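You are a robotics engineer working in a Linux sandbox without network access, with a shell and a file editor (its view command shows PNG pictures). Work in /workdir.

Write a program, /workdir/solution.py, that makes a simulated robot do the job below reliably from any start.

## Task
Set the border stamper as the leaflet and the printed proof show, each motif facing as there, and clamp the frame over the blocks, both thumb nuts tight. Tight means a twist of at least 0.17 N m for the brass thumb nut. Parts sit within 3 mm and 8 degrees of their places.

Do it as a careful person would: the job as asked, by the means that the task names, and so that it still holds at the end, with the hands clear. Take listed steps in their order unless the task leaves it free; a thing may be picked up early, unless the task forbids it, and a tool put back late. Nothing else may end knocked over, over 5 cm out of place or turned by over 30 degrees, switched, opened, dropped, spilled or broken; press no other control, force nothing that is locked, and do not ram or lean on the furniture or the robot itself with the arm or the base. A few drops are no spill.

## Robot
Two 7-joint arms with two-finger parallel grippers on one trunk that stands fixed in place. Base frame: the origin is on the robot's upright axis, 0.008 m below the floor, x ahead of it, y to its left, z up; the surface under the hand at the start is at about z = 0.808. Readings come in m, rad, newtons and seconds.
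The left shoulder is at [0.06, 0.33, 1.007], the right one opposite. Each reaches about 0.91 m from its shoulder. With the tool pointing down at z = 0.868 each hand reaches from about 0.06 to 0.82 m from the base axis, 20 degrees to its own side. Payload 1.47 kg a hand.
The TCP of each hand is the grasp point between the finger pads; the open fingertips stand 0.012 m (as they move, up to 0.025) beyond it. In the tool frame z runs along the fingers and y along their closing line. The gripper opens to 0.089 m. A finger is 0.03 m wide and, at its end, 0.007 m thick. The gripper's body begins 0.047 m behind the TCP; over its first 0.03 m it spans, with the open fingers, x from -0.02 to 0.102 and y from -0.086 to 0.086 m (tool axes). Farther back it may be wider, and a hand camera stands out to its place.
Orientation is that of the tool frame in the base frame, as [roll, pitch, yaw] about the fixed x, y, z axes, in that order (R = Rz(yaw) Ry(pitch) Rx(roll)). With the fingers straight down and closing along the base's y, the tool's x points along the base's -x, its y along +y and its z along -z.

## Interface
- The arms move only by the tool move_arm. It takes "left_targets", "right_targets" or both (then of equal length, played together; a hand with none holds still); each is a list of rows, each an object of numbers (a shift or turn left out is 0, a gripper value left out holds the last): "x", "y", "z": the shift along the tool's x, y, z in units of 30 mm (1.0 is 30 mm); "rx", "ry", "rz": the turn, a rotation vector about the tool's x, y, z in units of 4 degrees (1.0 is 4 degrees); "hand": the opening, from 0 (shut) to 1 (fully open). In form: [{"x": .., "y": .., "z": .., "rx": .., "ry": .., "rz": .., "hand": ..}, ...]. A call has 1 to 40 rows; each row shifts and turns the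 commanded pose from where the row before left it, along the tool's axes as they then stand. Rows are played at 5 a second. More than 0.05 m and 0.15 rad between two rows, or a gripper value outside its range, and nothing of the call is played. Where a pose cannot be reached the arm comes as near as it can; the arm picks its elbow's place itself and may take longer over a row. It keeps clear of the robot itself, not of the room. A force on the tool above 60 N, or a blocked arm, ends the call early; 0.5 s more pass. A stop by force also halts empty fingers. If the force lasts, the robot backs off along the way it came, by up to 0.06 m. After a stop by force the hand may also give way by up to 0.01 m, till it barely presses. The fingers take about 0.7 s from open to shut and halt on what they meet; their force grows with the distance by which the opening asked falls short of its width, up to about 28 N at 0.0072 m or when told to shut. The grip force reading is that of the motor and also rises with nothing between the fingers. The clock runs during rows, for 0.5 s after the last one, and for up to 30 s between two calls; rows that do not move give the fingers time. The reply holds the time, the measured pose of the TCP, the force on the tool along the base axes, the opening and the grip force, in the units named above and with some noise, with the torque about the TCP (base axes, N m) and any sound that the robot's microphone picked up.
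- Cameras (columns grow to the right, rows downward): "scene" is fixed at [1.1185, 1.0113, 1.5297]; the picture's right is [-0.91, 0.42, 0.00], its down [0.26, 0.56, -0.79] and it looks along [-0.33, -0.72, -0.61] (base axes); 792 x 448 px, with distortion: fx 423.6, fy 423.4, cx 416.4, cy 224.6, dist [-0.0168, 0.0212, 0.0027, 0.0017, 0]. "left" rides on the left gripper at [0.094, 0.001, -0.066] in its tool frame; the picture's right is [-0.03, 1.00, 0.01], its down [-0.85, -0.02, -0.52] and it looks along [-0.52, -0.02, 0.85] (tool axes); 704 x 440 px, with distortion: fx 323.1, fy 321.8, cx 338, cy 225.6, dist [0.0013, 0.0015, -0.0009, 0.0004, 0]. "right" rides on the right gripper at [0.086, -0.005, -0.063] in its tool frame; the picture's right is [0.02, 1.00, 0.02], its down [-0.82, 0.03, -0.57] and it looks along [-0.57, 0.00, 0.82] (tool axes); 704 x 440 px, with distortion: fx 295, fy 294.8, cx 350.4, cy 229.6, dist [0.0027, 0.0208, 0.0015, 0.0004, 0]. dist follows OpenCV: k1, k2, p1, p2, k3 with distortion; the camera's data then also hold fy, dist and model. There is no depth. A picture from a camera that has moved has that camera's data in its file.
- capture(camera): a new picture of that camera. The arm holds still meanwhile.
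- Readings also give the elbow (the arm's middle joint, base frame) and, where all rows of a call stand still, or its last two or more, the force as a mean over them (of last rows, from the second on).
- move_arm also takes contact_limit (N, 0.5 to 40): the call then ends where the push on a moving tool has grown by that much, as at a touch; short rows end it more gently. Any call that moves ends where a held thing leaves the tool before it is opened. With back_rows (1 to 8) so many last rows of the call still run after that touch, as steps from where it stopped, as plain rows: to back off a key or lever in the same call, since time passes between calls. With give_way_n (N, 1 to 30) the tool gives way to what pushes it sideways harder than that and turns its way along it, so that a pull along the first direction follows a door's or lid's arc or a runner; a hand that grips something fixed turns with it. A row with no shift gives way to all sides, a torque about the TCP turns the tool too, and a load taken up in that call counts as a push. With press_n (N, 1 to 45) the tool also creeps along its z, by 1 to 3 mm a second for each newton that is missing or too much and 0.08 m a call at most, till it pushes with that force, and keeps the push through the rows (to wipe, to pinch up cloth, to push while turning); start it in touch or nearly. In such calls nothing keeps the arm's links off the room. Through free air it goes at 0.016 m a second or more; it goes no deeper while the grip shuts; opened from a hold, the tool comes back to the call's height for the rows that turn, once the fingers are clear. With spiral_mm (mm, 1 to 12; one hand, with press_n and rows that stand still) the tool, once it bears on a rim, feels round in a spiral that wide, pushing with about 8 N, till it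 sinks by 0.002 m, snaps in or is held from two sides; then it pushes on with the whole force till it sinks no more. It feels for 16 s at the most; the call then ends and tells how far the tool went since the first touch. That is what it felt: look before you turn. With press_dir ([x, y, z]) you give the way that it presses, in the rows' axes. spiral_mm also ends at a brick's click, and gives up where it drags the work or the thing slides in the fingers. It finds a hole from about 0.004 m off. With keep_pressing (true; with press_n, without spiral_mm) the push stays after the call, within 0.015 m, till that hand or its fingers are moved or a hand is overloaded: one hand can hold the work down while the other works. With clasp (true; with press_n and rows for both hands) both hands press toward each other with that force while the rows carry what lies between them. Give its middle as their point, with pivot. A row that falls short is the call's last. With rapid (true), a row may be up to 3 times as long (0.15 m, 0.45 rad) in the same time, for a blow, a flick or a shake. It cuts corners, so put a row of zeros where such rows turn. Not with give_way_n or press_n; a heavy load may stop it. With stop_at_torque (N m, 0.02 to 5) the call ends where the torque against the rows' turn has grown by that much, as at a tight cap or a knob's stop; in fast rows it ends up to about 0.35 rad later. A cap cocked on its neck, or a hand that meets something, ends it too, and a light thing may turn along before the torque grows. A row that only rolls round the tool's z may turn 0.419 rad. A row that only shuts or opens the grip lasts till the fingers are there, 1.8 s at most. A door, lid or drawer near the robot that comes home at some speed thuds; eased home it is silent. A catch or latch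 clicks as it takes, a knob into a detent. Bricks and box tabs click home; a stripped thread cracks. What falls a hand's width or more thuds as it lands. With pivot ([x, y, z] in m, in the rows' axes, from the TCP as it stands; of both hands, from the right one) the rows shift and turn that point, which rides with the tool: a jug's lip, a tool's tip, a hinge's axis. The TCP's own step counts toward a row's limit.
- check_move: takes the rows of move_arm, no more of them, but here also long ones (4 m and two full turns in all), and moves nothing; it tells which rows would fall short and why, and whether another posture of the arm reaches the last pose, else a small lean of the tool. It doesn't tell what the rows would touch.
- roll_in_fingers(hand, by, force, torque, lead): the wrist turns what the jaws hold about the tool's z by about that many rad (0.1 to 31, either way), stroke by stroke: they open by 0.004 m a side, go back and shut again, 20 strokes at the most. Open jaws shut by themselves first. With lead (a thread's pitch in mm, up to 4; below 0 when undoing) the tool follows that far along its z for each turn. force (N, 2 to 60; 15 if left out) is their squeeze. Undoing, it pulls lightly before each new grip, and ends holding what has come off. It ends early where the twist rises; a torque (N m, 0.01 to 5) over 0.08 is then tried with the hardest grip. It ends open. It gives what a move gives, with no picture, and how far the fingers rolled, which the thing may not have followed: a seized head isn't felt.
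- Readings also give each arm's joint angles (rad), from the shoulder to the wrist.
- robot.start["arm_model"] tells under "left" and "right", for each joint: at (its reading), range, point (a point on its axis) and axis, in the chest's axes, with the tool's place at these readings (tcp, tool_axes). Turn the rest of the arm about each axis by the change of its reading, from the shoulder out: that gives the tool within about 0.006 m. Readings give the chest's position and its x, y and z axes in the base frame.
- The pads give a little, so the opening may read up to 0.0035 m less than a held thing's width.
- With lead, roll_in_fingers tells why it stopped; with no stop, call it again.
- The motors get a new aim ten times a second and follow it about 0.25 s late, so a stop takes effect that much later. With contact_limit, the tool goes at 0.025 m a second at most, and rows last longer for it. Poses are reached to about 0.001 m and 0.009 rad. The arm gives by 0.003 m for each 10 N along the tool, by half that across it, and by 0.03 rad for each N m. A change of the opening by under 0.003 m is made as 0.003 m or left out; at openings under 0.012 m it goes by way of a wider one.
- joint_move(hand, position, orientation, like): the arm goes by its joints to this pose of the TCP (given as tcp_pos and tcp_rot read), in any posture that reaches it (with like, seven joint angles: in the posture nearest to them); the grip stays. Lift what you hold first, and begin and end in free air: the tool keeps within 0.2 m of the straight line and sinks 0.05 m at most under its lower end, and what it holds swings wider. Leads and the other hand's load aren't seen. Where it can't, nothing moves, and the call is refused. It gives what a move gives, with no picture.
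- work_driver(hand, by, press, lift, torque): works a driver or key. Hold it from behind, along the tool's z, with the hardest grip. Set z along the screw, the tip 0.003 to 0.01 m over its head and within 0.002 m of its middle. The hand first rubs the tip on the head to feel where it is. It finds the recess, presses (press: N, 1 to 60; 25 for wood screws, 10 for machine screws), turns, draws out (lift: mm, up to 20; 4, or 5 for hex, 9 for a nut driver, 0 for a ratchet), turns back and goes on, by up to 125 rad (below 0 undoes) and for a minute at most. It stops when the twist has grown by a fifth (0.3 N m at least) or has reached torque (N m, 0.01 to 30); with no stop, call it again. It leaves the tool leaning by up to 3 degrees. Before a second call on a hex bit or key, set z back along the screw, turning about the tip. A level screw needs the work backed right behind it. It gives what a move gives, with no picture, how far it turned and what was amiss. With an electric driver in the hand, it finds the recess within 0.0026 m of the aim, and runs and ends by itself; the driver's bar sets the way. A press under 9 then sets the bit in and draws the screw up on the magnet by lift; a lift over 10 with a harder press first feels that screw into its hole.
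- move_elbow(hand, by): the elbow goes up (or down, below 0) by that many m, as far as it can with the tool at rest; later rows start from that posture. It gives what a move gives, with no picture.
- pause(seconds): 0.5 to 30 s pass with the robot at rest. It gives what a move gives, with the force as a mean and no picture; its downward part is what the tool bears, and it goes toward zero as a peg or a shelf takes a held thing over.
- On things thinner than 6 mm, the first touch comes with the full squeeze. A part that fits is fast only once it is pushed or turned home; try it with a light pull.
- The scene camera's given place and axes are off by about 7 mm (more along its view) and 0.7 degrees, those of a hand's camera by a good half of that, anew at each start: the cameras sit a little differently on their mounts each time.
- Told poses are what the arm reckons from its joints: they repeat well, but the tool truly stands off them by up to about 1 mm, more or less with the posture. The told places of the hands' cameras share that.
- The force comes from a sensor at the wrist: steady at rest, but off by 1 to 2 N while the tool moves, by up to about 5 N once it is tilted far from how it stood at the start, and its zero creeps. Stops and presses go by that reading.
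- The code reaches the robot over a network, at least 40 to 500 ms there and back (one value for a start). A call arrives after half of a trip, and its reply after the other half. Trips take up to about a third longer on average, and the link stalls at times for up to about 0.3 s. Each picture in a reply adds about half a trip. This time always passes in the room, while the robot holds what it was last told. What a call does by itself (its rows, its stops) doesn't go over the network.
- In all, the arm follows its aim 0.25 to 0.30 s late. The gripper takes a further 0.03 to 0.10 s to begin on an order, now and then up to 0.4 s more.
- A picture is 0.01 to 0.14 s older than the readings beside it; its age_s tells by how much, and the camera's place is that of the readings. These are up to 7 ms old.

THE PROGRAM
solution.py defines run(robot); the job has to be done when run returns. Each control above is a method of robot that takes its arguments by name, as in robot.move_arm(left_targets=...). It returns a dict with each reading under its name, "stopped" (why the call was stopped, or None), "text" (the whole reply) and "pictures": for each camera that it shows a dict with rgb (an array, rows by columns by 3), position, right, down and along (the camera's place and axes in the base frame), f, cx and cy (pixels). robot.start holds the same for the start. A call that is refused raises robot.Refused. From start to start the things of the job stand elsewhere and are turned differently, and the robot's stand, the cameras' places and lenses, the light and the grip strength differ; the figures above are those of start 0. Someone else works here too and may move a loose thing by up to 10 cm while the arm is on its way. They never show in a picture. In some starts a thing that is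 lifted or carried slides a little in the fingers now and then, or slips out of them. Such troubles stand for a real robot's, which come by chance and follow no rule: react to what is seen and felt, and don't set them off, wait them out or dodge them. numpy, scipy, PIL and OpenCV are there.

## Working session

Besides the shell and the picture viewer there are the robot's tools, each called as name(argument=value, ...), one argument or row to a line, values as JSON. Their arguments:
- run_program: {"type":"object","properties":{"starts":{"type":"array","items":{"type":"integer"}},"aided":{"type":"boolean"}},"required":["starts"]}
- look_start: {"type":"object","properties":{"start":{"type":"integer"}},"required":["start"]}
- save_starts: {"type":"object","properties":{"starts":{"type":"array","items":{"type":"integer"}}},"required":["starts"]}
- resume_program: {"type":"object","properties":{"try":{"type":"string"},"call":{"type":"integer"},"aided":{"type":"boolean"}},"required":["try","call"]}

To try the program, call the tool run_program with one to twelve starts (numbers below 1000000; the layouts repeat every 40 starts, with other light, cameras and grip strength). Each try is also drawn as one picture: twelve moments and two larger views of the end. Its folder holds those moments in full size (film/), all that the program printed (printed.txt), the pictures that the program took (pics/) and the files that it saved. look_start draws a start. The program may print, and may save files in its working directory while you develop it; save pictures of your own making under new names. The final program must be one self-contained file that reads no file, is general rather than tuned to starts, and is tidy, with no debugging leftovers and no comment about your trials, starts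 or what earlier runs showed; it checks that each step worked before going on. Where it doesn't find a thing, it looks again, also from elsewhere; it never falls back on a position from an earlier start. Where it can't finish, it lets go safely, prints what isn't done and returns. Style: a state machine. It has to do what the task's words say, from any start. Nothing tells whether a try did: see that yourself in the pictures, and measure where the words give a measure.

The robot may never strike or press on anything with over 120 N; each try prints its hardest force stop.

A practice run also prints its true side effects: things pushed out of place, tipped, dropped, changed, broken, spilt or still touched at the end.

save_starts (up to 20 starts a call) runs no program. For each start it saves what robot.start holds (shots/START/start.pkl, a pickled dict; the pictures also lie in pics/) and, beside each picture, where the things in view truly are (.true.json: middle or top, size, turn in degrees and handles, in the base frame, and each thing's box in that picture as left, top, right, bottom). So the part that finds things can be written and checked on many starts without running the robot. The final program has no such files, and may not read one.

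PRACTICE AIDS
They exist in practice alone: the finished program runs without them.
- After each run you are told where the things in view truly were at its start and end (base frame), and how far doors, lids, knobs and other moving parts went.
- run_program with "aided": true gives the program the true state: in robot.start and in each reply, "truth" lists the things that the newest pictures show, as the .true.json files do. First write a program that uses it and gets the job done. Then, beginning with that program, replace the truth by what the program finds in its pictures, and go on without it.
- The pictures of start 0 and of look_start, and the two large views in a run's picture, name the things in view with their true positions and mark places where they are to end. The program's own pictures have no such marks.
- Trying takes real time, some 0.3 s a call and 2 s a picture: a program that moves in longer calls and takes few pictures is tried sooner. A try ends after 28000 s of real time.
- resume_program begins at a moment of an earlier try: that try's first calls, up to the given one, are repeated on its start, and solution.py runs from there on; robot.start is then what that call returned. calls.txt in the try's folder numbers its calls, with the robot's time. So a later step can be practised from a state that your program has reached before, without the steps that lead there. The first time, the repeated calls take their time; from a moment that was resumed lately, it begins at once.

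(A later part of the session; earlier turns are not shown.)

View /workdir/view/a.png

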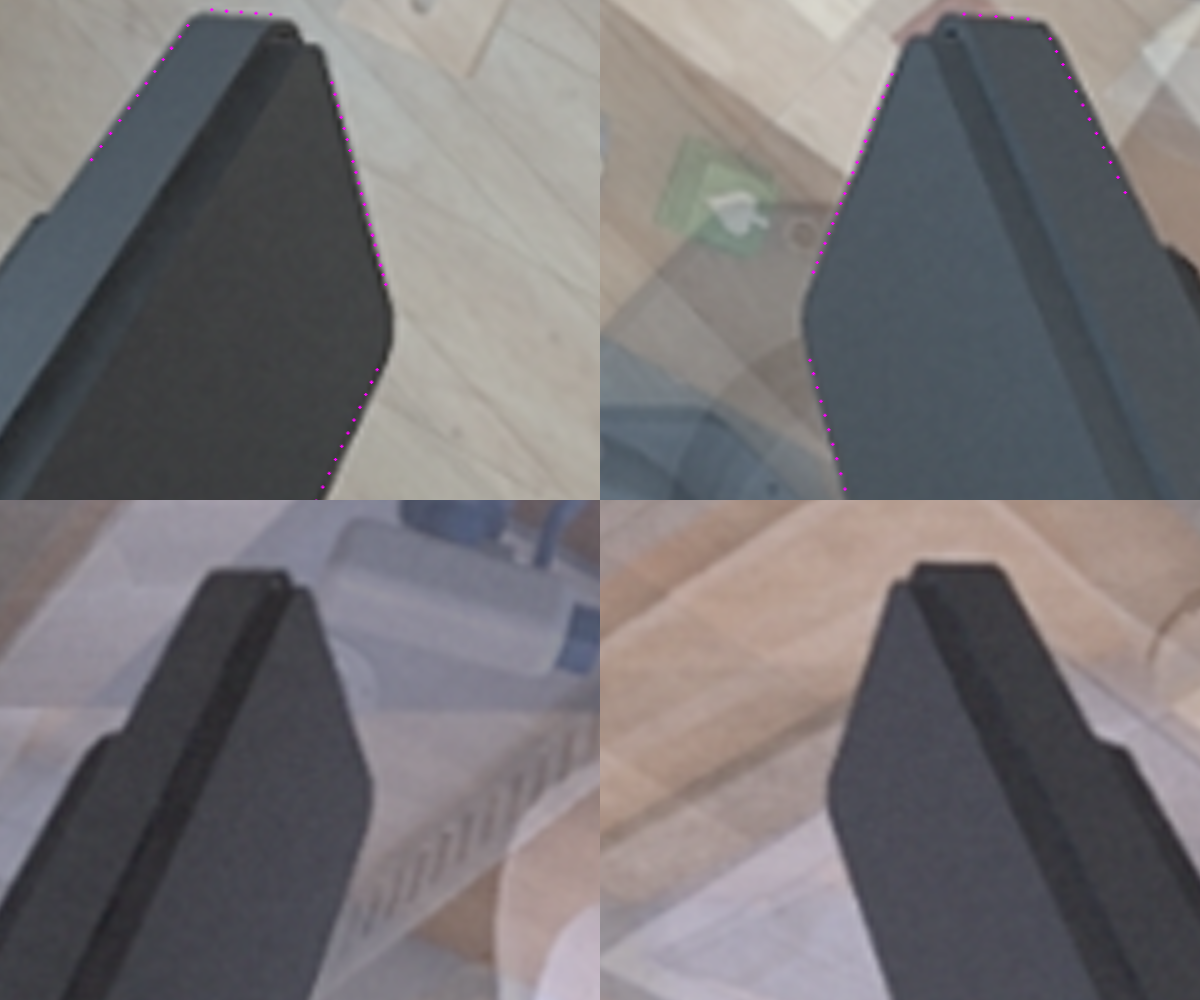

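```bash
cd /workdir; cat src/80_work.py
```

```text
# ---------------------------------------------------------------- skills

WIDE, MEDIUM, CLOSE = 0.85 * MM, 0.75 * MM, 0.55 * MM    # what a pixel spans in a view of a region, the bed, a part
FRAME_SEAT = POCKET_FLOOR + FLANGE_TOP
NUT_PERCH, NUT_SEAT = STUD_TOP - 5 * MM, FRAME_SEAT + FRAME_TOP
NUT_PITCH, NUT_TORQUE, NUT_RIM_HELD = 1 * MM, 0.25, 5.5 * MM
NUT_RUN = 2 * np.pi * (NUT_PERCH - NUT_SEAT) / NUT_PITCH
HAUL_PACE = 1.7 * MM    # any faster, and the jerks of its rubber feet work the bed out of the fingers
ENDS_UNSEEN = np.array([0, 1, 1, 1, 1, 1])    # from near, nothing tells where the frame is along its length
BED_PLAY = leeway(2, 1, 0.4, 0.5) * (1, 1, 1, 0, 1, 1)    # it may lie pitched, with its feet on a board
PECKS = [np.array([np.cos(2.4 * k), 0.55 * np.sin(2.4 * k)]) * k ** 0.6 * 0.6 * MM for k in range(36)]


class Worker:
    """Looks, takes, carries, fits, hauls and screws, with one hand at a time."""

    def __init__(self, hands, bench):
        self.hands, self.hand, self.bench = hands, hands[0], bench
        self.planner = Planner(bench, hands)

    def travel(self, hand, goal, opening=None):
        if hand is not self.hand:
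            self.travel(self.hand, self.hand.rest)
            self.hand = hand
        if hand.twisted and not hand.load:
            hand.follow(hand.path(self.planner.route(hand, hand.ready), 0.04))
            hand.untwist()
        stops = self.planner.route(hand, goal, opening)
        if hand.load and hand.load.kind == "frame":
            hand.move(*stops, pace=0.005, contact_limit=6)
        else:
            hand.move(*stops, pace=0.025 if hand.load else 0.04, opening=opening)

    def rise(self):
        self.hand.move(*self.planner.ascent(self.hand), pace=0.015)

    def look_round(self, target, fineness=WIDE, count=3):
        """Views of a point from different sides; if none can be had, one from where the hand is."""
        views = []
        for _ in range(count):
            outlook = self.planner.outlook(target, fineness, self.hand, views)
            if outlook:
                with contextlib.suppress(Shortfall):
                    self.travel(*outlook, OPEN)
                views.append(self.hand.look())
        return views or [self.hand.look()]

    def note_parts(self, views, centre, size):
        """Replaces what is known of the loose parts in a square by what the views show."""
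        bench = self.bench
        square = flat_pose((*centre[:2], bench.home[2, 3]), yaw_of(bench.home))
        found = find_parts(views, square, size, bench.level, bench.stamper_boxes() + bench.frame_boxes())
        found = [replace(part, pose=bench.unsunk(part)) for part in found if not bench.near_cup(part.middle, 40 * MM)]
        bench.loose = found + [
            part for part in bench.loose
            if not (abs(apply(inv(square), part.middle)).max() < size / 2 and views_of(part.middle, views))
            and all(np.linalg.norm(part.middle - other.middle) > 18 * MM for other in found)]

    def scan(self, centre, fineness):
        self.note_parts(self.look_round(centre, fineness), centre, 0.3 if fineness == WIDE else 0.08)

    def measure_bed(self, views, spread):
        """Corrects the bed's pose by views of it and of all that is mounted on it; tells whether they show it."""
        bench, hand = self.bench, self.hand
        hiders = bench.lying_boxes() + (placed(hand.load.boxes, hand.pose) if hand.load else [])
        bed = locate(bench.stamper, bench.bed.pose, views, spread, hiders)
        if bed.fit > FAINT_FIT:
            bench.bed = bed
        return bed is bench.bed

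    def find_again(self, shape, near):
        """The stamper or the frame, wherever it has come to lie: round a point, or else near one of the boards."""
        bench, found = self.bench, []
        point = flat_pose((*near[:2], bench.home[2, 3]), yaw_of(bench.home))
        for centre in (point, bench.at(0, -0.08), bench.at(0.3, -0.07), point @ shift(0.12), point @ shift(-0.12)):
            views = self.look_round(place_of(centre))
            for top in (24 * MM, 8 * MM, 45 * MM):
                found.append(find_long(shape, views, lifted(centre, top), 0.6, 0.55, leeway(4, 5, 2, 1)))
                if found[-1].fit > GOOD_FIT:
                    return found[-1]
        if best(found).fit < LEAST_FIT:
            raise Setback(f"the {shape.kind} is not in sight")
        return best(found)

    def refind_bed(self):
        """Measures the bed anew, and searches for it unless it lies flat near where it was."""
        bench = self.bench
        views = self.look_round(bench.bed.middle)
        bench.bed.pose = self.planner.resting_bed(bench.bed.pose)
        self.measure_bed(views, leeway(6, 0, 0, 2))
        pocket_apart = [self.planner.resting_bed(bench.bed.pose @ shift(x)) for x in POCKETS[2:-2]]
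        bed = best(fitted(bench.stamper, pose, views, BED_PLAY, bench.lying_boxes()) for pose in pocket_apart)
        bench.bed = bed if bed.fit > GOOD_FIT else best([bed, self.find_again(bench.stamper, bed.middle)])

    def measure_stowed_frame(self):
        """Finds just where the frame lies on its rests; once it is in the hand, its ends are out of sight."""
        frame = self.bench.frame
        resting = at_height(levelled(frame.pose), self.bench.home[2, 3] + REST_TOP)
        self.bench.frame = locate(frame.shape, resting, self.look_round(frame.middle), leeway(3, 0, 0, 1))
        if self.bench.frame.fit < LEAST_FIT:
            raise Setback("the frame is not on its rests")

    def inspect(self, keys):
        """Checks from several sides that mounted parts sit in their places; those that do not count as loose again."""
        bench = self.bench
        middle = np.mean([bench.on_bed(key).middle for key in keys], 0)
        views = self.look_round(middle, CLOSE if keys[0] in STUDS else MEDIUM)
        self.measure_bed(views, BED_PLAY)
        amiss = []
        for key in keys:
            seat, part = bench.on_bed(key).pose, bench.mounted.pop(key)
            hiders, spread = bench.stamper_boxes(), leeway(1, 3, 1, 0.3) if key == "frame" else leeway(1.5, 2, 3, 3)
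            seen = locate(part.shape, seat, views, spread, hiders)
            square = at_height(seat, seen.pose[2, 3]) if key in STUDS else seat
            settled = fitted(part.shape, square, views, leeway(1, 0, 0, 2), hiders)
            if sits(seen, seat) or settled.fit > max(seen.fit - 0.02, LEAST_FIT):
                bench.mounted[key] = Thing(part.kind, inv(bench.bed.pose) @ settled.pose)
            else:
                amiss.append(part.kind)
                if key not in STUDS or seen.fit > LEAST_FIT:
                    bench.remember(seen)
        if amiss:
            raise Setback(f"not in place: {', '.join(amiss)}")

    def confirm(self, thing, view):
        """Corrects a thing's pose by a last look from above, as it may have been moved."""
        hiders = self.bench.hiders(thing.middle, thing)
        if thing.kind == "frame":
            seen = locate(thing.shape, thing.pose, [view], leeway(1.5, 0, 0, 0.5) * ENDS_UNSEEN, hiders)
        else:
            alike = ("diamond", "nut") if thing.kind in ("diamond", "nut") else (thing.kind,)
            spread = leeway(4, 0, 0, 8) if self.bench.stands(thing) else leeway(2, 2, 3, 3)
            seen = best(locate(SHAPES[kind], thing.pose, [view], spread, hiders) for kind in alike)
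        if seen.fit < LEAST_FIT or seen.kind != thing.kind:
            raise Setback(f"the {thing.kind} is not where it was")
        if thing.kind == "nut":
            seen.pose = seen.pose @ turn(Z * turn_of(inv(seen.pose) @ thing.pose)[2])
        thing.pose, thing.fit = self.bench.unsunk(seen), seen.fit

    def carry(self, thing, plan):
        """Picks a thing up and mounts it or puts it down; the plan is asked before and after the last look."""
        transfer = plan()
        for looked in (False, True):
            if not transfer:
                raise Setback(f"there is no way to take the {thing.kind}")
            hand, opening = transfer.hand, transfer.grasp.width + SPARE
            above = lifted(thing.pose @ transfer.grasp.pose, HOVER)
            if not looked or hand is not self.hand or gap(hand.pose, above)[1] > 0.2:
                self.travel(hand, above, opening)
            if not looked:
                self.confirm(thing, hand.look())
                transfer = plan()
        self.close_on(thing, transfer.grasp)
        self.bench.forget(thing)
        self.rise()
        if transfer.place.key is None:
            self.put_down(transfer.place.pose)
        else:
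            self.mount(transfer.place.key, inv(self.bench.bed.pose) @ transfer.place.pose)

    def carry_one(self, things, plan, shunned=()):
        """Carries that one of the things for which the plan is best; failing that, sets one upright or makes room."""
        def effort(thing):
            transfer = way(thing)
            return transfer.cost + 3 * (thing.fit < GOOD_FIT) if transfer else np.inf

        def making_way(part):
            return self.planner.aside(part, self.hand, [*shunned, *elbow_room])

        def planned_or_upright(thing):
            return plan(thing) or thing in bench.loose and not bench.stands(thing) and making_way(thing)

        bench = self.bench
        elbow_room = [Box(box.pose, box.low - 30 * MM, box.high + 30 * MM) for thing in things for box in thing.boxes]
        crowd = bench.parts_in(elbow_room)
        beside = [part for part in crowd if part not in things]
        for choice, way in ((things, planned_or_upright), (beside, making_way), (crowd, making_way)):
            efforts = list(map(effort, choice))
            if np.isfinite(efforts).any():
                thing = self.seen_closely(choice[np.argmin(efforts)])
                self.carry(thing, functools.partial(way, thing))
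                return
        raise Setback(f"there is no way to take the {things[0].kind}")

    def seen_closely(self, thing):
        """The thing itself, or what near views show in its place if it is a doubtful or fallen part."""
        if thing.kind == "frame" or thing.fit > GOOD_FIT and self.bench.stands(thing):
            return thing
        self.scan(thing.middle, CLOSE)
        distances = {part: np.linalg.norm(part.middle - thing.middle)
                     for part in self.bench.loose if part.kind == thing.kind}
        if min(distances.values(), default=np.inf) > 40 * MM:
            raise Setback(f"the {thing.kind} is not where it was")
        return min(distances, key=distances.get)

    def clear(self, parts, shunned, wanted=None):
        """Takes one of the parts out of the shunned boxes, at best into one of the wanted seats."""
        self.carry_one(parts, lambda part: self.planner.aside(part, self.hand, shunned, wanted), shunned)

    def fill(self, key, seat):
        """Mounts a part as the seat shows, unless one must first be moved, off the bed or for a better grasp.

        Tells whether the seat is filled.
        """
        bench = self.bench
        strays = bench.parts_in(bench.over_bed())
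        things = [thing for thing in [*bench.loose, bench.frame] if thing and thing.kind == seat.kind]
        if strays:
            self.clear(strays, bench.over_bed())
        elif things:
            goals = self.planner.seats(seat.kind, {key: seat})
            self.carry_one(things, lambda thing: self.planner.transfer(thing, goals, self.hand, stop_tilts=(0,)))
        else:
            raise Setback(f"a {seat.kind} is missing")
        return key in bench.mounted

    def close_on(self, thing, grasp):
        """Lowers the open fingers round a thing and grips it.

        On a small part the jaws aim only a little under its width, as jaws that snap shut fling a part that slips.
        """
        hand, tool = self.hand, thing.pose @ grasp.pose
        back = unit(Z - tool[2, 1] * tool[:3, 1])
        hand.move(shift(*back * 20 * MM) @ tool, pace=0.015, opening=grasp.width + SPARE)
        hand.settle(shift(*back * 20 * MM) @ tool)
        if hand.feel(tool, force=5, pace=0.004) and gap(hand.pose, tool)[0] > 3.5 * MM:
            raise Setback(f"the fingers met something on their way to the {thing.kind}")
        bite = 20 * MM if thing.kind in ("bed", "frame") else 2.5 * MM
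        for given in np.arange(0, grasp.give, 3.5 * MM):
            if not hand.squeezes:
                hand.grip(max(grasp.width - given - bite, 0))
        if not (hand.squeezes and -grasp.give < hand.opening - grasp.width < 2 * MM):
            raise Setback(f"the fingers did not get hold of the {thing.kind}")
        hand.load = Thing(thing.kind, centred(inv(hand.pose) @ thing.pose, grasp.pose))

    def measure_load(self, view):
        """Finds how the load sits in the fingers, in which it may have slid or swung."""
        hand, shape = self.hand, self.hand.load.shape
        closing, expected = hand.load.pose[1, :3] ** 2, hand.pose @ hand.load.pose
        told = ENDS_UNSEEN if shape.kind == "frame" else 1
        firm = search(shape, expected, [view], told * leeway(1.5))
        firm = fitted(shape, firm, [view], told * leeway(1, 0, 0, 0.3))
        slid = search(shape, expected, [view], told * np.r_[(1 - closing) * 4 * MM, closing * 8 * DEG])
        slid = fitted(shape, slid, [view], told * (leeway(1.5, 1.5, 0.3, 0.3) + np.r_[0, 0, 0, closing * 5 * DEG]))
        seen = slid if slid.fit > firm.fit + 0.06 else firm
        if seen.fit < FAINT_FIT:
            raise Setback(f"the {shape.kind} does not sit in the fingers as it should")
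        hand.load.pose = inv(hand.pose) @ seen.pose

    def let_go(self, spare=SPARE):
        hand = self.hand
        hand.load = None
        hand.grip(hand.opening + spare)
        self.rise()

    def free_hand(self, at_once=False):
        """Sets down what the hand may hold, at a free place or at once where it is, and gets clear of it."""
        hand = self.hand
        hand.call("pause", seconds=1)
        if hand.holds and hand.load.kind != "bed" and not at_once:
            with contextlib.suppress(Setback):
                self.rise()
                self.put_down(self.planner.unloading(hand))
                return
        if hand.holds:
            hand.feel(at_height(hand.pose, self.bench.home[2, 3]), force=10 if hand.load.kind == "bed" else 3)
        self.let_go()

    def put_down(self, pose):
        """Carries the load to a pose, sets it down by touch and lets go."""
        hand, load = self.hand, self.hand.load
        tool = pose @ inv(load.pose)
        self.travel(hand, lifted(tool, HOVER))
        hand.move(lifted(tool, 30 * MM), pace=0.015)
        hand.feel(lifted(tool, -12 * MM))
        hand.check_hold()
        if hand.pose[2, 3] - tool[2, 3] > 12 * MM:
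            raise Setback(f"something lies where the {load.kind} was to go")
        thing = Thing(load.kind, hand.pose @ load.pose)
        if thing.kind != "frame" and tilt_of(pose) < 30 * DEG:
            upright = turn(swing(thing.pose[:3, 2], Z)) @ thing.pose
            thing = Thing(load.kind, flat_pose((*thing.middle[:2], self.bench.level(thing.middle)), yaw_of(upright)),
                          float(tilt_of(pose) < UPRIGHT))
        self.bench.remember(thing)
        self.let_go()

    def mount(self, key, seat):
        """Fits the load into a seat on the bed and lets go; if the bed was dragged along, it is measured anew."""
        hand, kind = self.hand, self.hand.load.kind
        for _ in range(3):
            seated = self.aim(seat)
            if self.press_in(seated) if kind in MOTIFS else self.slip_on(seated, STUD_TOP - seat[2, 3]):
                self.bench.mounted[key] = Thing(kind, seat)
                dragged = np.linalg.norm((place_of(hand.pose) - place_of(seated))[:2]) > 4.5 * MM
                self.let_go()
                if dragged:
                    self.refind_bed()
                return
            hand.move(lifted(hand.pose, 20 * MM), pace=0.005)
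        raise Setback(f"the {kind} did not go into its place")

    def aim(self, seat):
        """Holds the load over a seat on the bed and sees both in one picture; gives the tool's pose at the seat.

        The bed's height is left free in the fit, as any error in it would shift the bed along the line of sight.
        """
        hand, bench, height = self.hand, self.bench, self.bench.bed.pose[2, 3]
        self.travel(hand, bench.bed.pose @ at_height(seat, STUD_TOP + 14 * MM) @ inv(hand.load.pose))
        view = hand.look()
        hand.check_hold()
        self.measure_load(view)
        if not self.measure_bed([view], leeway(2.5, 1.2, 0, 0.7)):
            raise Setback("the bed is not where it was")
        bench.bed.pose = at_height(bench.bed.pose, height)
        return bench.bed.pose @ seat @ inv(hand.load.pose)

    def press_in(self, seated):
        """Lowers a block by touch, and feels for the pocket if it lands on the rim; tells whether it is in."""
        hand = self.hand
        hand.feel(at_height(seated, hand.pose[2, 3]), lifted(seated, 10 * MM))
        hand.feel(lifted(seated, 8 * MM), lifted(seated, -3 * MM), force=2.2, pace=0.0012)
        if MM < hand.pose[2, 3] - seated[2, 3] < 9 * MM:
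            hand.feel_round()
        hand.check_hold()
        return hand.pose[2, 3] - seated[2, 3] < 2 * MM

    def slip_on(self, seated, depth):
        """Lowers the load onto the studs by touch, ever farther round the aim; tells whether it is on.

        It is on when it has sunk by most of that depth, or when the thread holds it against a light pull.
        The arm strays a little on each way down, and by much the same each time; the next try allows for that.
        """
        def height():
            hand.check_hold()
            return hand.pose[2, 3] - seated[2, 3]

        hand, stray, entered = self.hand, np.zeros(6), depth - 1.8 * MM
        along = unit(seated[:3, 0] * (1, 1, 0))
        for x, y in PECKS:
            aimed = shift(*x * along + y * np.cross(Z, along)) @ seated
            tool = nudged(aimed, -stray, np.zeros(3))[0]
            clear = lifted(tool, depth + 3 * MM)
            hand.feel(at_height(hand.pose, clear[2, 3]), clear, lifted(tool, -3 * MM), force=2.2, pace=0.0012)
            if height() < entered:
                hand.feel(at_height(hand.pose, seated[2, 3] - 3 * MM), force=6, pace=0.0015)
            if height() < 0.4 * depth - MM:
                return True
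            off = inv(at_height(aimed, hand.pose[2, 3])) @ hand.pose
            stray += 0.6 * np.r_[place_of(off), turn_of(off)]
            hand.feel(at_height(hand.pose, clear[2, 3] + MM), force=4)
            if height() < entered + MM:
                return True
        return False

    def haul(self, goal):
        """Slides the bed to a pose by its near end, and sees where it has come to lie.

        Where the proof board leaves no room for a finger, that end is first drawn off it by its stud.
        """
        bench = self.bench
        cost, hand, hold = self.planner.hauler(self.planner.haul(bench.bed.pose, goal))
        if not np.isfinite(cost):
            raise Stuck("no hand can slide the bed")
        self.travel(hand, lifted(bench.bed.pose @ hold.pose, HOVER), hold.width + SPARE)
        if not self.measure_bed([hand.look()], leeway(1.5, 0, 0, 0.3)):
            raise Setback("the bed is not where it was")
        roomy = bench.off_proof(bench.bed.pose)
        if gap(bench.bed.pose, roomy)[0] > 2 * MM:
            by_stud = lifted(hold.pose, BED_TOP) @ shift(z=fingertip(hold.width) - fingertip(STUD))
            self.drag(replace(hold, pose=by_stud, width=STUD), [roomy])
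        poses = self.planner.haul(bench.bed.pose, goal)
        self.drag(hold, poses[1:])
        self.refind_bed()
        if not np.less(gap(bench.bed.pose, poses[-1]), (12 * MM, 3 * DEG)).all():
            raise Setback("the bed has not come to lie where it should")

    def drag(self, hold, poses):
        """Grips the bed, takes it through the poses and lets go."""
        hand, bed = self.hand, self.bench.bed
        self.close_on(bed, hold)
        stopped = hand.follow(hand.path(poses @ inv(hand.load.pose), HAUL_PACE), contact_limit=25)
        bed.pose = hand.pose @ hand.load.pose
        hand.check_hold()
        if stopped and gap(bed.pose, poses[-1])[0] > 4 * MM:
            raise Setback(f"the bed did not slide: {stopped}")
        self.let_go()

    def grip_nut(self, stud):
        """Grips the nut on a stud with the wrist wound back.

        The fingers first feel for its top, as they must take enough of its rim and yet stay above the blocks.
        """
        hold = grasp(NUT, NUT_TOP - NUT_RIM_HELD, 0, 0)
        spot = place_of(self.bench.on_bed(stud).pose @ hold.pose)
        hand = max(self.hands, key=lambda one: one.arm.ease(one.arm.plumb(spot)) + 0.3 * (one is self.hand))
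        tool = hand.arm.plumb(spot) @ turn(-Z * 1.7)
        self.travel(hand, lifted(tool, 30 * MM), 14 * MM)
        if not hand.feel(lifted(tool, -5 * MM), pace=0.0012):
            raise Setback("the nut is not on its stud")
        tool = at_height(tool, hand.pose[2, 3] - NUT_RIM_HELD)
        self.close_on(Thing("nut", tool @ inv(hold.pose)), hold)
        hand.load = None

    def screw(self, stud):
        """Starts the nut on its thread under a light push, runs it down, and checks that it is tight on the frame.

        The full twist is given in short turns only, since the bed may turn along under it.
        """
        self.grip_nut(stud)
        hand, rolled, tight = self.hand, 0.0, False
        hand.rows([{"rz": 3.0}] * 16, press_n=4, stop_at_torque=NUT_TORQUE / 2)
        for snug in (0.07, 0.08, 0.12):
            if not tight:
                rolled += hand.roll(2 * NUT_RUN - rolled, NUT_PITCH, torque=snug)[0]
                tight = hand.roll(0.5, NUT_PITCH, force=30, torque=NUT_TORQUE)[1]
        self.let_go(4 * MM)
        self.bench.mounted[stud].pose[2, 3] = NUT_SEAT if tight else NUT_PERCH
        self.refind_bed()
        self.inspect([stud])
        if not tight:
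            raise Setback("the nut has not come tight")
        if rolled < 0.7 * NUT_RUN and self.bench.mounted[stud].pose[2, 3] > NUT_SEAT + 2.5 * MM:
            self.grip_nut(stud)
            self.hand.roll(-rolled - np.pi, -NUT_PITCH, force=30)
            raise Setback("the nut has jammed on its thread")


def centred(pose, grasp):
    """The pose in the tool's axes that a thing takes as the jaws square and centre it."""
    point = apply(pose, place_of(grasp))
    return shift(*point * (1, 0, 1)) @ turn(swing((pose @ grasp)[:3, 1], Y)) @ shift(*-point) @ pose


def sits(part, seat):
    """Whether a part, as seen, is in a seat; a nut may be at any height on its stud."""
    x, y, z = apply(inv(seat), part.middle) - part.shape.middle
    if part.kind == "nut":
        return part.fit > LEAST_FIT and np.hypot(x, y) < 4 * MM and tilt_of(part.pose) < 15 * DEG
    turned = min(gap(part.pose, pose)[1] for pose in like_poses(part.kind, seat))
    return part.fit > FAINT_FIT and max(abs(x), abs(y), z) < 2.6 * MM and turned < 7 * DEG
```

```bash
cd /workdir; dev/lg 066_start36 59 200 150 | grep -v "parts\|elbow" | head -70
```

```text
[59 p18] STOW_FRAME cpu 65
[62 p19] confirm left frame (31.9 -86.0 15.6 y-84.2 t3.0) 0.61 err[-1. 1.1 -1.1] y0.2 t3
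[64 p19] feel False [-0.2 -0.2 0. ] -0.14 [0.1 0.3 0.3]
[65 p19] held frame 41.9 27.6 (14.8 -0.0 22.1 y180.0 t179.6)
[69 p19] feel True [ 0.8 0.1 15.3] -0.03 [-0.2 0.4 1.1]
[71 p19] put (25.6 -103.6 16.0 y3.5 t0.0)
[71 p19] READ_PROOF cpu 66
[77 p21] COUNT_PARTS cpu 67
[77 p21] CLEAR_LANE cpu 67
[77 p21] place (375.9 -34.6 0.0 y-9.0 t0.0) board (360.3 -37.8 0.0 y-5.9 t0.0) cup [596.7 105.9 0. ]
[81 p22] confirm left flower (451.7 -24.7 8.0 y-163.1 t0.0) 0.73 err[ 1.6 0.9 -3.3] y0.3 t0
[83 p22] feel False [-0.5 0.1 0.1] 0.09 [-0.2 0.1 0.4]
[84 p22] held flower 20.1 15.9 (-5.9 -0.0 37.6 y180.0 t164.6)
[88 p23] load (-6.6 -0.0 37.5 y179.8 t164.6) err[-0.9 1.5 -4.1] y-0.5 t0
[88 p23] bed True (1.8 -1.2 4.6 y0.0 t0.0) 0.67 err[0.2 1.1 1.4] y0.3 t0
[89 p23] feel False [-0.5 -0.6 -0.3] -0.08 [-0.1 0.5 0.3]
[90 p23] feel True [-0.4 0.7 7.9] -0.25 [-0.5 0.5 0.2]
[91 p23] press it sank and bears again, or is held from two sides [0.8524, 1.169]
[91 p23] FIT True left flower tool off [-4.3 1. -1. ] lean 16 head 90
[93 p23] CLEAR_LANE cpu 78
[97 p24] confirm left heart (409.5 -79.5 8.0 y-109.9 t0.0) 0.75 err[ 2.1 0.3 -3.3] y0.4 t0
[99 p24] feel False [0.2 0.1 0.1] -0.10 [-0.1 0.4 0.4]
[100 p24] held heart 20.1 18.4 (-12.1 -0.0 37.7 y90.0 t150.1)
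[104 p25] load (-11.9 -0.0 37.8 y89.9 t150.1) err[ 0. 1.3 -3.4] y0.4 t0
[104 p25] bed True (2.0 -1.8 4.7 y-0.3 t0.0) 0.65 err[0.6 0.4 1.4] y0.0 t0
[105 p25] feel False [0.2 0.1 0.3] -0.04 [-0.6 0.3 0.2]
[106 p25] feel True [-0. 0.1 7.6] 0.11 [-1.1 1. 0.6]
[107 p25] press it sank and bears again, or is held from two sides [0.8535, 1.1691]
[107 p25] FIT True left heart tool off [-0.9 0.2 -0.5] lean 30 head 90
[109 p25] CLEAR_LANE cpu 82
[124 p29] confirm right leaf (448.8 43.8 9.3 y-95.4 t24.4) 0.73 err[-0.7 0.2 0.1] y0.9 t25
[126 p29] feel False [-0.1 -0. 0.8] 0.15 [ 0.2 -0.8 -0.3]
[127 p29] held leaf 20.1 18.3 (-11.3 0.0 37.8 y180.0 t150.3)
[132 p30] load (-11.9 -0.2 37.5 y180.0 t150.3) err[-1.2 0.4 0.6] y0.2 t0
[132 p30] bed True (2.7 -2.7 6.0 y-0.2 t0.0) 0.69 err[-1.5 0.5 2.7] y0.1 t0
[133 p30] feel False [ 0.4 -0.3 -0.5] 0.07 [ 0.4 -0.7 0. ]
[134 p30] feel True [-0. -0.2 10.8] -0.03 [-0.1 -0.9 -0.4]
[135 p30] press it sank and bears again, or is held from two side [1.1713, 0.8573]
[135 p30] FIT False right leaf tool off [-0.4 -0.2 -5. ] lean 31 head 180
[139 p31] load (-12.1 -0.2 37.4 y180.0 t150.3) err[-1.4 0.6 0.5] y0.1 t1
[139 p31] bed True (4.8 -3.0 5.7 y-0.3 t0.0) 0.69 err[-1.1 1.3 2.5] y0.0 t0
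[140 p31] feel False [-0.4 0.6 0.1] -0.00 [ 0.5 -0.9 -0.1]
[141 p31] feel True [ 0.2 -0.2 7.3] -0.10 [ 0. -0.5 0.5]
[142 p31] press it sank and bears again, or is held from two side [1.1713, 0.857]
[142 p31] FIT False right leaf tool off [ 1.4 -4.4 -3.6] lean 30 head 179
[146 p32] load (-12.3 -0.2 37.2 y179.9 t150.3) err[-0.9 0.3 1. ] y0.2 t1
[146 p32] bed True (4.2 -5.2 5.8 y-0.8 t0.0) 0.70 err[-0.3 1.2 2.5] y0.5 t0
[147 p32] feel False [-0.1 -0. -0.2] -0.32 [ 0.8 -0.8 -0.1]
[148 p32] feel True [-0.4 -0. 11.5] 0.03 [-0.2 -1.3 0. ]
[149 p32] press it sank and bears again, or is held from two side [1.1713, 0.8566]
[149 p32] FIT False right leaf tool off [ 0.7 -0.4 -3.5] lean 30 head 179
[150 p32] !! CLEAR_LANE: the leaf did not go into its place 
[150 p32] RECOVER cpu 91
[156 p32] feel True [ 0.5 0.5 15.4] -0.02 [ 0.6 -0.6 0.1]
[158 p32] put (323.4 -90.8 8.0 y60.0 t0.0)
[169 p35] bed True (4.0 -3.7 0.0 y-1.0 t0.0) 0.44 err[ 0.9 0.3 -3.3] y0.3 t0
[178 p38] STOW_FRAME cpu 133
[178 p38] COUNT_PARTS cpu 133
[178 p38] CLEAR_LANE cpu 133
[190 p42] confirm right diamond (249.5 13.9 11.5 y0.3 t19.6) 0.81 err[-0.3 1.4 3.5] y0.6 t21
[192 p42] feel False [-0.8 0.5 -1.2] 0.33 [ 0.3 -0.9 -0.3]
[193 p42] held diamond 20.1 18.6 (-17.6 -0.0 34.3 y180.0 t135.2)
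[197 p43] load (-17.5 -0.2 34.5 y-180.0 t135.2) err[-0.1 1. 3.6] y0.5 t1
[197 p43] bed True (4.0 -4.5 5.8 y-1.1 t0.3) 0.67 err[0.5 0.9 2.5] y0.3 t0
[198 p43] feel False [-0.1 -0.5 -0.4] 0.23 [ 0.5 -0.7 -0.2]
[199 p43] feel True [ 0. -0.2 4.5] -0.34 [ 0.6 -0.9 0.6]
[200 p43] press it sank and bears again, or is held from two side [1.1714, 0.8582]
[200 p43] FIT True right diamond tool off [ 0.6 -2.8 -0.7] lean 46 head 179
```

```bash
cd /workdir; for f in runs/0[3-6]*/log.txt; do grep -a -A3 " SURVEY" $f | grep -a -m1 " bed True" | sed "s|^|$(basename $(dirname $f) | sed 's/.*start//') |"; done | grep err | sort -n -u | sed 's/\[[0-9]* p[0-9]* [0-9]*s\]   bed True//' | cut -c1-100; cat src/40_find.py | head -120
```

```text
1  (0.2 -0.4 0.5 y0.0 t0.0) 0.67 err[ 0.3 -0.5  0.4] y0.3 t0
2  (1.5 0.9 1.9 y0.1 t0.0) 0.67 err[-2.1  0.3 -0.5] y-0.2 t0
4  (2.5 1.4 -4.1 y-0.3 t0.0) 0.74 err[-1.   1.1 -1.8] y0.1 t0
5  (0.3 0.2 -0.2 y0.1 t0.0) 0.69 err[ 0.2  0.6 -0.3] y0.6 t0
6  (-2.6 0.3 1.1 y-0.1 t0.0) 0.72 err[-0.5  1.3 -1. ] y0.5 t0
7  (-1.7 1.2 -1.2 y-0.1 t0.0) 0.76 err[ 0.1  0.3 -0.7] y-0.0 t0
8  (0.7 -0.4 0.4 y-0.1 t0.0) 0.64 err[-0.1 -1.3  0.6] y-0.7 t0
9  (0.2 -0.3 -3.2 y0.1 t0.0) 0.72 err[ 0.3 -0.1 -0.2] y-0.2 t0
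10  (-1.7 0.2 -2.1 y0.0 t0.0) 0.70 err[-0.9  0.2  0.2] y-0.2 t0
11  (-1.2 -0.6 -2.1 y0.1 t0.0) 0.70 err[-0.4 -1.3  1.6] y-0.1 t0
12  (-1.2 -0.2 -0.5 y-0.0 t0.0) 0.77 err[-0.   0.7  0. ] y-0.4 t0
13  (1.1 -0.3 4.8 y-0.0 t0.0) 0.72 err[0.7 1.2 0.2] y-0.3 t0
14  (0.5 0.5 1.2 y-0.1 t0.0) 0.77 err[-0.6  0.7 -0.1] y0.1 t0
15  (-0.5 -0.3 -1.0 y0.0 t0.0) 0.76 err[ 0.2 -0.7 -0.8] y-0.3 t0
16  (0.4 1.3 -0.5 y0.2 t0.0) 0.73 err[-0.7 -1.2  0.1] y0.1 t0
17  (-2.6 -0.5 -5.4 y0.0 t0.0) 0.75 err[-0.5  0.7 -0.5] y0.0 t0
18  (1.8 1.1 -0.7 y-0.0 t0.0) 0.72 err[-1.5 -0.6 -0.3] y0.6 t0
19  (0.6 0.0 -0.2 y-0.1 t0.0) 0.68 err[0.1 0.9 1.3] y0.4 t0
20  (0.7 -1.6 3.6 y0.0 t0.0) 0.70 err[ 1.1 -1.   1.9] y-0.4 t0
21  (-1.1 0.5 -0.6 y-0.0 t0.0) 0.66 err[-0.5  0.5  0.5] y-0.4 t0
22  (0.3 0.3 -0.6 y-0.0 t0.0) 0.76 err[-0.3  0.7  1. ] y0.2 t0
23  (0.3 0.6 1.5 y-0.1 t0.0) 0.71 err[ 0.1  1.4 -0.2] y-0.2 t0
24  (-1.1 0.1 -1.0 y0.0 t0.0) 0.71 err[ 0.1  0.2 -0.3] y0.4 t0
25  (1.5 0.6 -1.0 y-0.2 t0.0) 0.62 err[-1.   0.4 -0.1] y-0.1 t0
26  (2.3 -1.4 2.9 y0.2 t0.0) 0.68 err[2.4 1.9 0.3] y-0.1 t0
27  (-0.2 -0.5 2.6 y0.1 t0.0) 0.69 err[0.2 1.  0.8] y-0.4 t0
28  (-3.3 0.9 -0.8 y-0.2 t0.0) 0.72 err[-0.4  1.5 -1.6] y0.1 t0
33  (0.4 -0.3 0.8 y0.1 t0.0) 0.69 err[0.3 0.  0.2] y-0.5 t0
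35  (1.6 -0.4 -4.9 y0.0 t0.0) 0.64 err[-0.2 -0.6  0.4] y0.5 t0
36  (-1.4 0.7 -4.2 y0.1 t0.0) 0.65 err[ 2.4  1.6 -3.3] y0.3 t0
40  (-0.3 -0.0 1.0 y-0.1 t0.0) 0.67 err[ 0.1  0.3 -0.2] y0.3 t0
41  (-0.8 -1.0 -2.7 y0.1 t0.0) 0.71 err[-0.2 -0.8  0.5] y0.7 t0
42  (0.1 -0.9 -0.5 y-0.0 t0.0) 0.64 err[ 0.1 -0.3  0.9] y-0.4 t0
43  (-1.5 0.1 3.4 y-0.1 t0.0) 0.75 err[-1.1 -0.7 -1.2] y-0.5 t0
44  (-0.3 0.4 1.6 y0.1 t0.0) 0.72 err[ 0.7 -0.1  0.3] y0.6 t0
45  (-1.4 -0.7 -0.7 y0.1 t0.0) 0.67 err[-0.9 -1.1 -0.3] y0.4 t0
46  (-0.1 -0.6 -2.6 y0.1 t0.0) 0.75 err[ 0.3 -0.5  0.5] y0.6 t0
47  (-0.2 -0.0 -3.2 y0.0 t0.0) 0.70 err[ 0.3  0.2 -1.2] y0.2 t0
48  (-1.6 0.3 -1.6 y-0.0 t0.0) 0.70 err[ 0.6 -0.6  0.2] y0.6 t0
49  (-2.3 0.3 0.1 y-0.1 t0.0) 0.74 err[-0.1  1.4 -0.4] y-0.2 t0
50  (-0.7 0.0 0.7 y-0.1 t0.0) 0.67 err[-0.7  0.2  0.1] y-0.3 t0
51  (0.5 -0.9 2.3 y0.1 t0.0) 0.73 err[ 0.6 -0.   1.1] y-0.4 t0
52  (0.8 1.5 0.9 y-0.2 t0.0) 0.77 err[-0.4  0.8 -0.2] y-0.6 t0
53  (1.1 0.1 -6.7 y0.2 t0.0) 0.73 err[ 0.7 -0.7  2. ] y0.2 t0
54  (-0.3 -1.1 -2.5 y0.1 t0.0) 0.72 err[ 0.2 -0.8  0.5] y0.3 t0
55  (-2.4 0.6 -1.9 y-0.2 t0.0) 0.74 err[-0.6  0.2 -0.2] y-0.2 t0
56  (-0.3 1.7 1.1 y0.1 t0.0) 0.69 err[-0.2 -1.2  1.2] y-0.0 t0
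57  (-0.7 0.2 -0.4 y-0.0 t0.0) 0.74 err[-0.1 -0.2 -0. ] y-0.4 t0
58  (1.6 -0.1 -0.2 y-0.2 t0.0) 0.70 err[-1.2 -0.1 -0.3] y0.4 t0
59  (-2.3 1.2 -2.6 y0.2 t0.0) 0.67 err[-0.6 -0.1 -0.4] y0.7 t0
60  (-1.2 -0.5 5.5 y-0.1 t0.0) 0.71 err[-0.1  3.3 -0.8] y-0.2 t0
61  (-3.3 2.6 1.4 y-0.4 t0.0) 0.64 err[-1.4  1.7 -2.2] y-0.5 t0
62  (-0.6 -0.4 0.4 y-0.0 t0.0) 0.67 err[-0.4  0.   0.5] y0.2 t0
63  (-1.0 0.2 -4.6 y-0.1 t0.0) 0.63 err[-0.8  0.1 -0.3] y0.1 t0
64  (-1.9 1.6 -4.6 y0.1 t0.0) 0.73 err[1.  0.2 1.2] y0.6 t0
65  (-0.2 -1.3 0.5 y0.2 t0.0) 0.69 err[0.7 0.7 0.7] y0.1 t0
66  (0.2 -1.5 9.4 y-0.1 t0.0) 0.68 err[-0.1  1.3 -0.3] y-0.3 t0
67  (-0.3 1.0 0.5 y-0.1 t0.0) 0.71 err[ 0.3  0.8 -0.4] y-0.3 t0
80  (1.9 -0.5 4.0 y-0.0 t0.0) 0.70 err[1.1 0.5 1.3] y0.1 t0
81  (2.4 -0.4 -0.2 y0.0 t0.0) 0.74 err[ 1.4 -0.3  1.1] y0.4 t0
82  (0.6 1.3 0.5 y0.2 t0.0) 0.64 err[-1.2 -0.5 -0.8] y-0.2 t0
83  (2.0 -0.5 2.8 y0.1 t0.0) 0.71 err[0.4 0.6 1.5] y-0.6 t0
84  (2.2 -2.0 1.6 y-0.1 t0.0) 0.69 err[ 0.8 -0.6  0.3] y0.2 t0
85  (2.1 0.4 1.1 y-0.1 t0.0) 0.64 err[ 0.6  0.6 -0.2] y0.3 t0
86  (-0.2 0.1 0.1 y-0.1 t0.0) 0.75 err[-0.   0.4 -0.8] y0.5 t0
87  (-1.0 0.7 2.3 y-0.0 t0.0) 0.74 err[-0.2  1.3 -0.5] y-0.1 t0
88  (0.4 1.6 2.9 y0.2 t0.0) 0.68 err[-1.2 -0.3  0.4] y-0.4 t0
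89  (-0.6 0.5 -6.2 y0.1 t0.0) 0.76 err[-0.4 -0.7 -0. ] y-0.0 t0
90  (0.4 -0.5 4.5 y-0.0 t0.0) 0.65 err[0.  0.8 0. ] y-0.4 t0
91  (-0.3 -0.7 -0.7 y-0.0 t0.0) 0.74 err[ 0.2  0.  -0.9] y-0.1 t0
94  (-1.0 1.2 2.1 y-0.1 t0.0) 0.75 err[-1.  -0.7  0.1] y0.2 t0
95  (1.3 -0.8 -1.0 y0.1 t0.0) 0.70 err[ 0.9 -0.3  0.1] y-0.4 t0
102  (-1.8 -0.9 1.5 y0.2 t0.0) 0.71 err[-0.7  0.4  0.7] y0.3 t0
103  (-1.2 1.3 -8.2 y0.0 t0.0) 0.70 err[-0.3 -0.2  0.4] y0.1 t0
121  (1.5 -1.0 1.5 y0.0 t0.0) 0.68 err[ 0.4 -0.2  0.9] y0.4 t0
# ---------------------------------------------------------------- finding the things

class Plan:
    """A level rectangle round a pose, cut into cells, on which the pictures are laid out as seen from above."""

    def __init__(self, pose, length, width, cell):
        self.pose, self.cell = pose, cell
        self.xs, self.ys = (np.arange(-size / 2, size / 2, cell) for size in (length, width))
        self.points = apply(pose, np.stack(np.meshgrid(self.xs, self.ys, [0.0]), -1)[:, :, 0])

    def of(self, view):
        pixels = view.project(self.points)
        return view.sample(view.image, pixels), cv2.erode(view.sample(view.free, pixels), np.ones((5, 5)))

    def mean(self, views, measure=lambda image: image):
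        """A measure of the laid-out pictures, averaged over those that show each cell."""
        total, count = 0.0, 1e-6
        for view in views:
            image, seen = self.of(view)
            total, count = total + np.atleast_3d(measure(image)) * seen[..., None], count + seen[..., None]
        return np.float32(total / count).squeeze()

    def cells(self, points):
        return (apply(inv(self.pose), points)[..., :2] - (self.xs[0], self.ys[0])) / self.cell


def hue_of(image):
    """Hue in degrees, from -60 on, saturation and brightness."""
    hue, saturation, value = np.moveaxis(cv2.cvtColor(np.float32(image).reshape(-1, 1, 3), cv2.COLOR_RGB2HSV)
                                         .reshape(image.shape), -1, 0)
    return (hue + 60) % 360 - 60, saturation, value


def correlate(field, stencil):
    return sum(cv2.filter2D(field[..., k], -1, stencil[..., k], borderType=cv2.BORDER_CONSTANT) for k in (0, 1))


def ring(radius, width):
    """The edge field of a blurred circle, measured in cells."""
    reach = int(radius + 2.3 * width)
    offsets = np.stack(np.meshgrid(*[np.arange(-reach, reach + 1.0)] * 2), -1)
    weights = np.exp(-((np.linalg.norm(offsets, axis=-1) - radius) / width) ** 2)
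    return doubled(unit(offsets)) * weights[..., None] / weights.sum()


def roundness(image):
    """How much each cell of a millimetre plan is ringed by edges, as the middle of a part is."""
    return correlate(edge_field(image), ring(13, 4))


def oddness(image):
    """How far each cell's colour differs from what lies round it in every direction, on a millimetre plan."""
    tint = blur(channels(image)[..., 1:] / np.sqrt(image.max(-1, keepdims=True) + 0.05), 2.5)
    least = np.full(image.shape[:2], 0.2 ** 2, np.float32)
    for way in circle(1, count=16):
        changes = [tint - np.roll(tint, np.int32(way * reach), (0, 1)) for reach in (22, 31, 40)]
        least = np.minimum(least, np.max([change[..., 0] ** 2 + change[..., 1] ** 2 for change in changes], 0))
    return blur(np.sqrt(least), 5)


def peaks(values, apart, least):
    """Rows and columns of the local maxima, the highest first."""
    found = np.argwhere((values == ndimage.maximum_filter(values, apart)) & (values > least))
    return [tuple(cell) for cell in found[np.argsort(-values[tuple(found.T)])]]


def kinds_by_colour(colours):
    """The kinds of part that have these colours; the wood round them is itself reddish or yellowish."""
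    hue, saturation, _ = hue_of(colours.reshape(-1, 3))
    for kind in ("leaf", "flower"):
        if np.mean((saturation > 0.15) & (hue > HUES[kind][0]) & (hue < HUES[kind][1])) > 0.25:
            return [kind]
    hue = np.median(hue[saturation >= np.median(saturation)])
    return ["heart"] * int(hue < 28) + ["diamond", "nut"] * int(hue > 20)


def quarter_turns(pose):
    return [pose @ turn(Z * k * np.pi / 2) for k in range(4)]


def lookalikes(part, views, hiders):
    """A fitted part; with a nut, also the fit that has its knurl in the same place and its collar on the other side."""
    flipped = part.pose @ shift(z=COLLAR_TOP + NUT_TOP) @ turn(X * np.pi)
    return [part, fitted(part.shape, flipped, views, leeway(2, 2, 5), hiders)] if part.kind == "nut" else [part]


def best(things):
    return max(things, key=lambda thing: thing.fit)


def fitted(shape, pose, views, spread, hiders=()):
    """The thing drawn onto the pictures; a nut on its side is allowed for its knurl, which its shape lacks."""
    pose = refine(shape, pose, views, spread, hiders)
    knurl = 0.2 * np.sin(tilt_of(pose)) * (shape.kind == "nut")
    return Thing(shape.kind, pose, likeness(shape, pose, views, hiders) * (1 + knurl))


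def locate(shape, seeds, views, spread, hiders=()):
    """The thing of that shape that fits best near the seeds."""
    pose = search(shape, seeds, views, spread, hiders)
    poses = quarter_turns(pose) if shape.kind in MOTIFS else [pose]
    return best(fitted(shape, pose, views, spread, hiders) for pose in poses)


def standing_parts(spot, kinds, views, level, hiders):
    """The best fit of each kind standing at a spot, on a surface at that level or a board's height off it."""
    seeds = [flat_pose((*spot[:2], level + z), yaw)
             for z, yaw in grid((-BOARD_TOP, 0, BOARD_TOP), np.arange(24) * 15 * DEG)]
    for kind in kinds:
        part = locate(SHAPES[kind], seeds, views, leeway(4, 2, 2, 6), hiders)
        yield fitted(part.shape, part.pose, views, leeway(3, 3, 10, 10), hiders)


def lying_parts(spot, kinds, views, hiders):
    """The best fits of each kind leaning, lying and upside down at a spot."""
    for kind, tilts in itertools.product(kinds, ((15, 30), (42, 56), (80, 100), (135, 180))):
        seeds = [shift(*spot) @ turn(Z * way) @ turn(Y * tilt) @ turn(Z * spin) @ shift(*-SHAPES[kind].middle)
                 for tilt, way, spin in grid(tilts, np.arange(0, 360, 20), (0, 120, 240)) * DEG]
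        yield locate(SHAPES[kind], seeds, views, leeway(3, 3, 10, 10), hiders)
```

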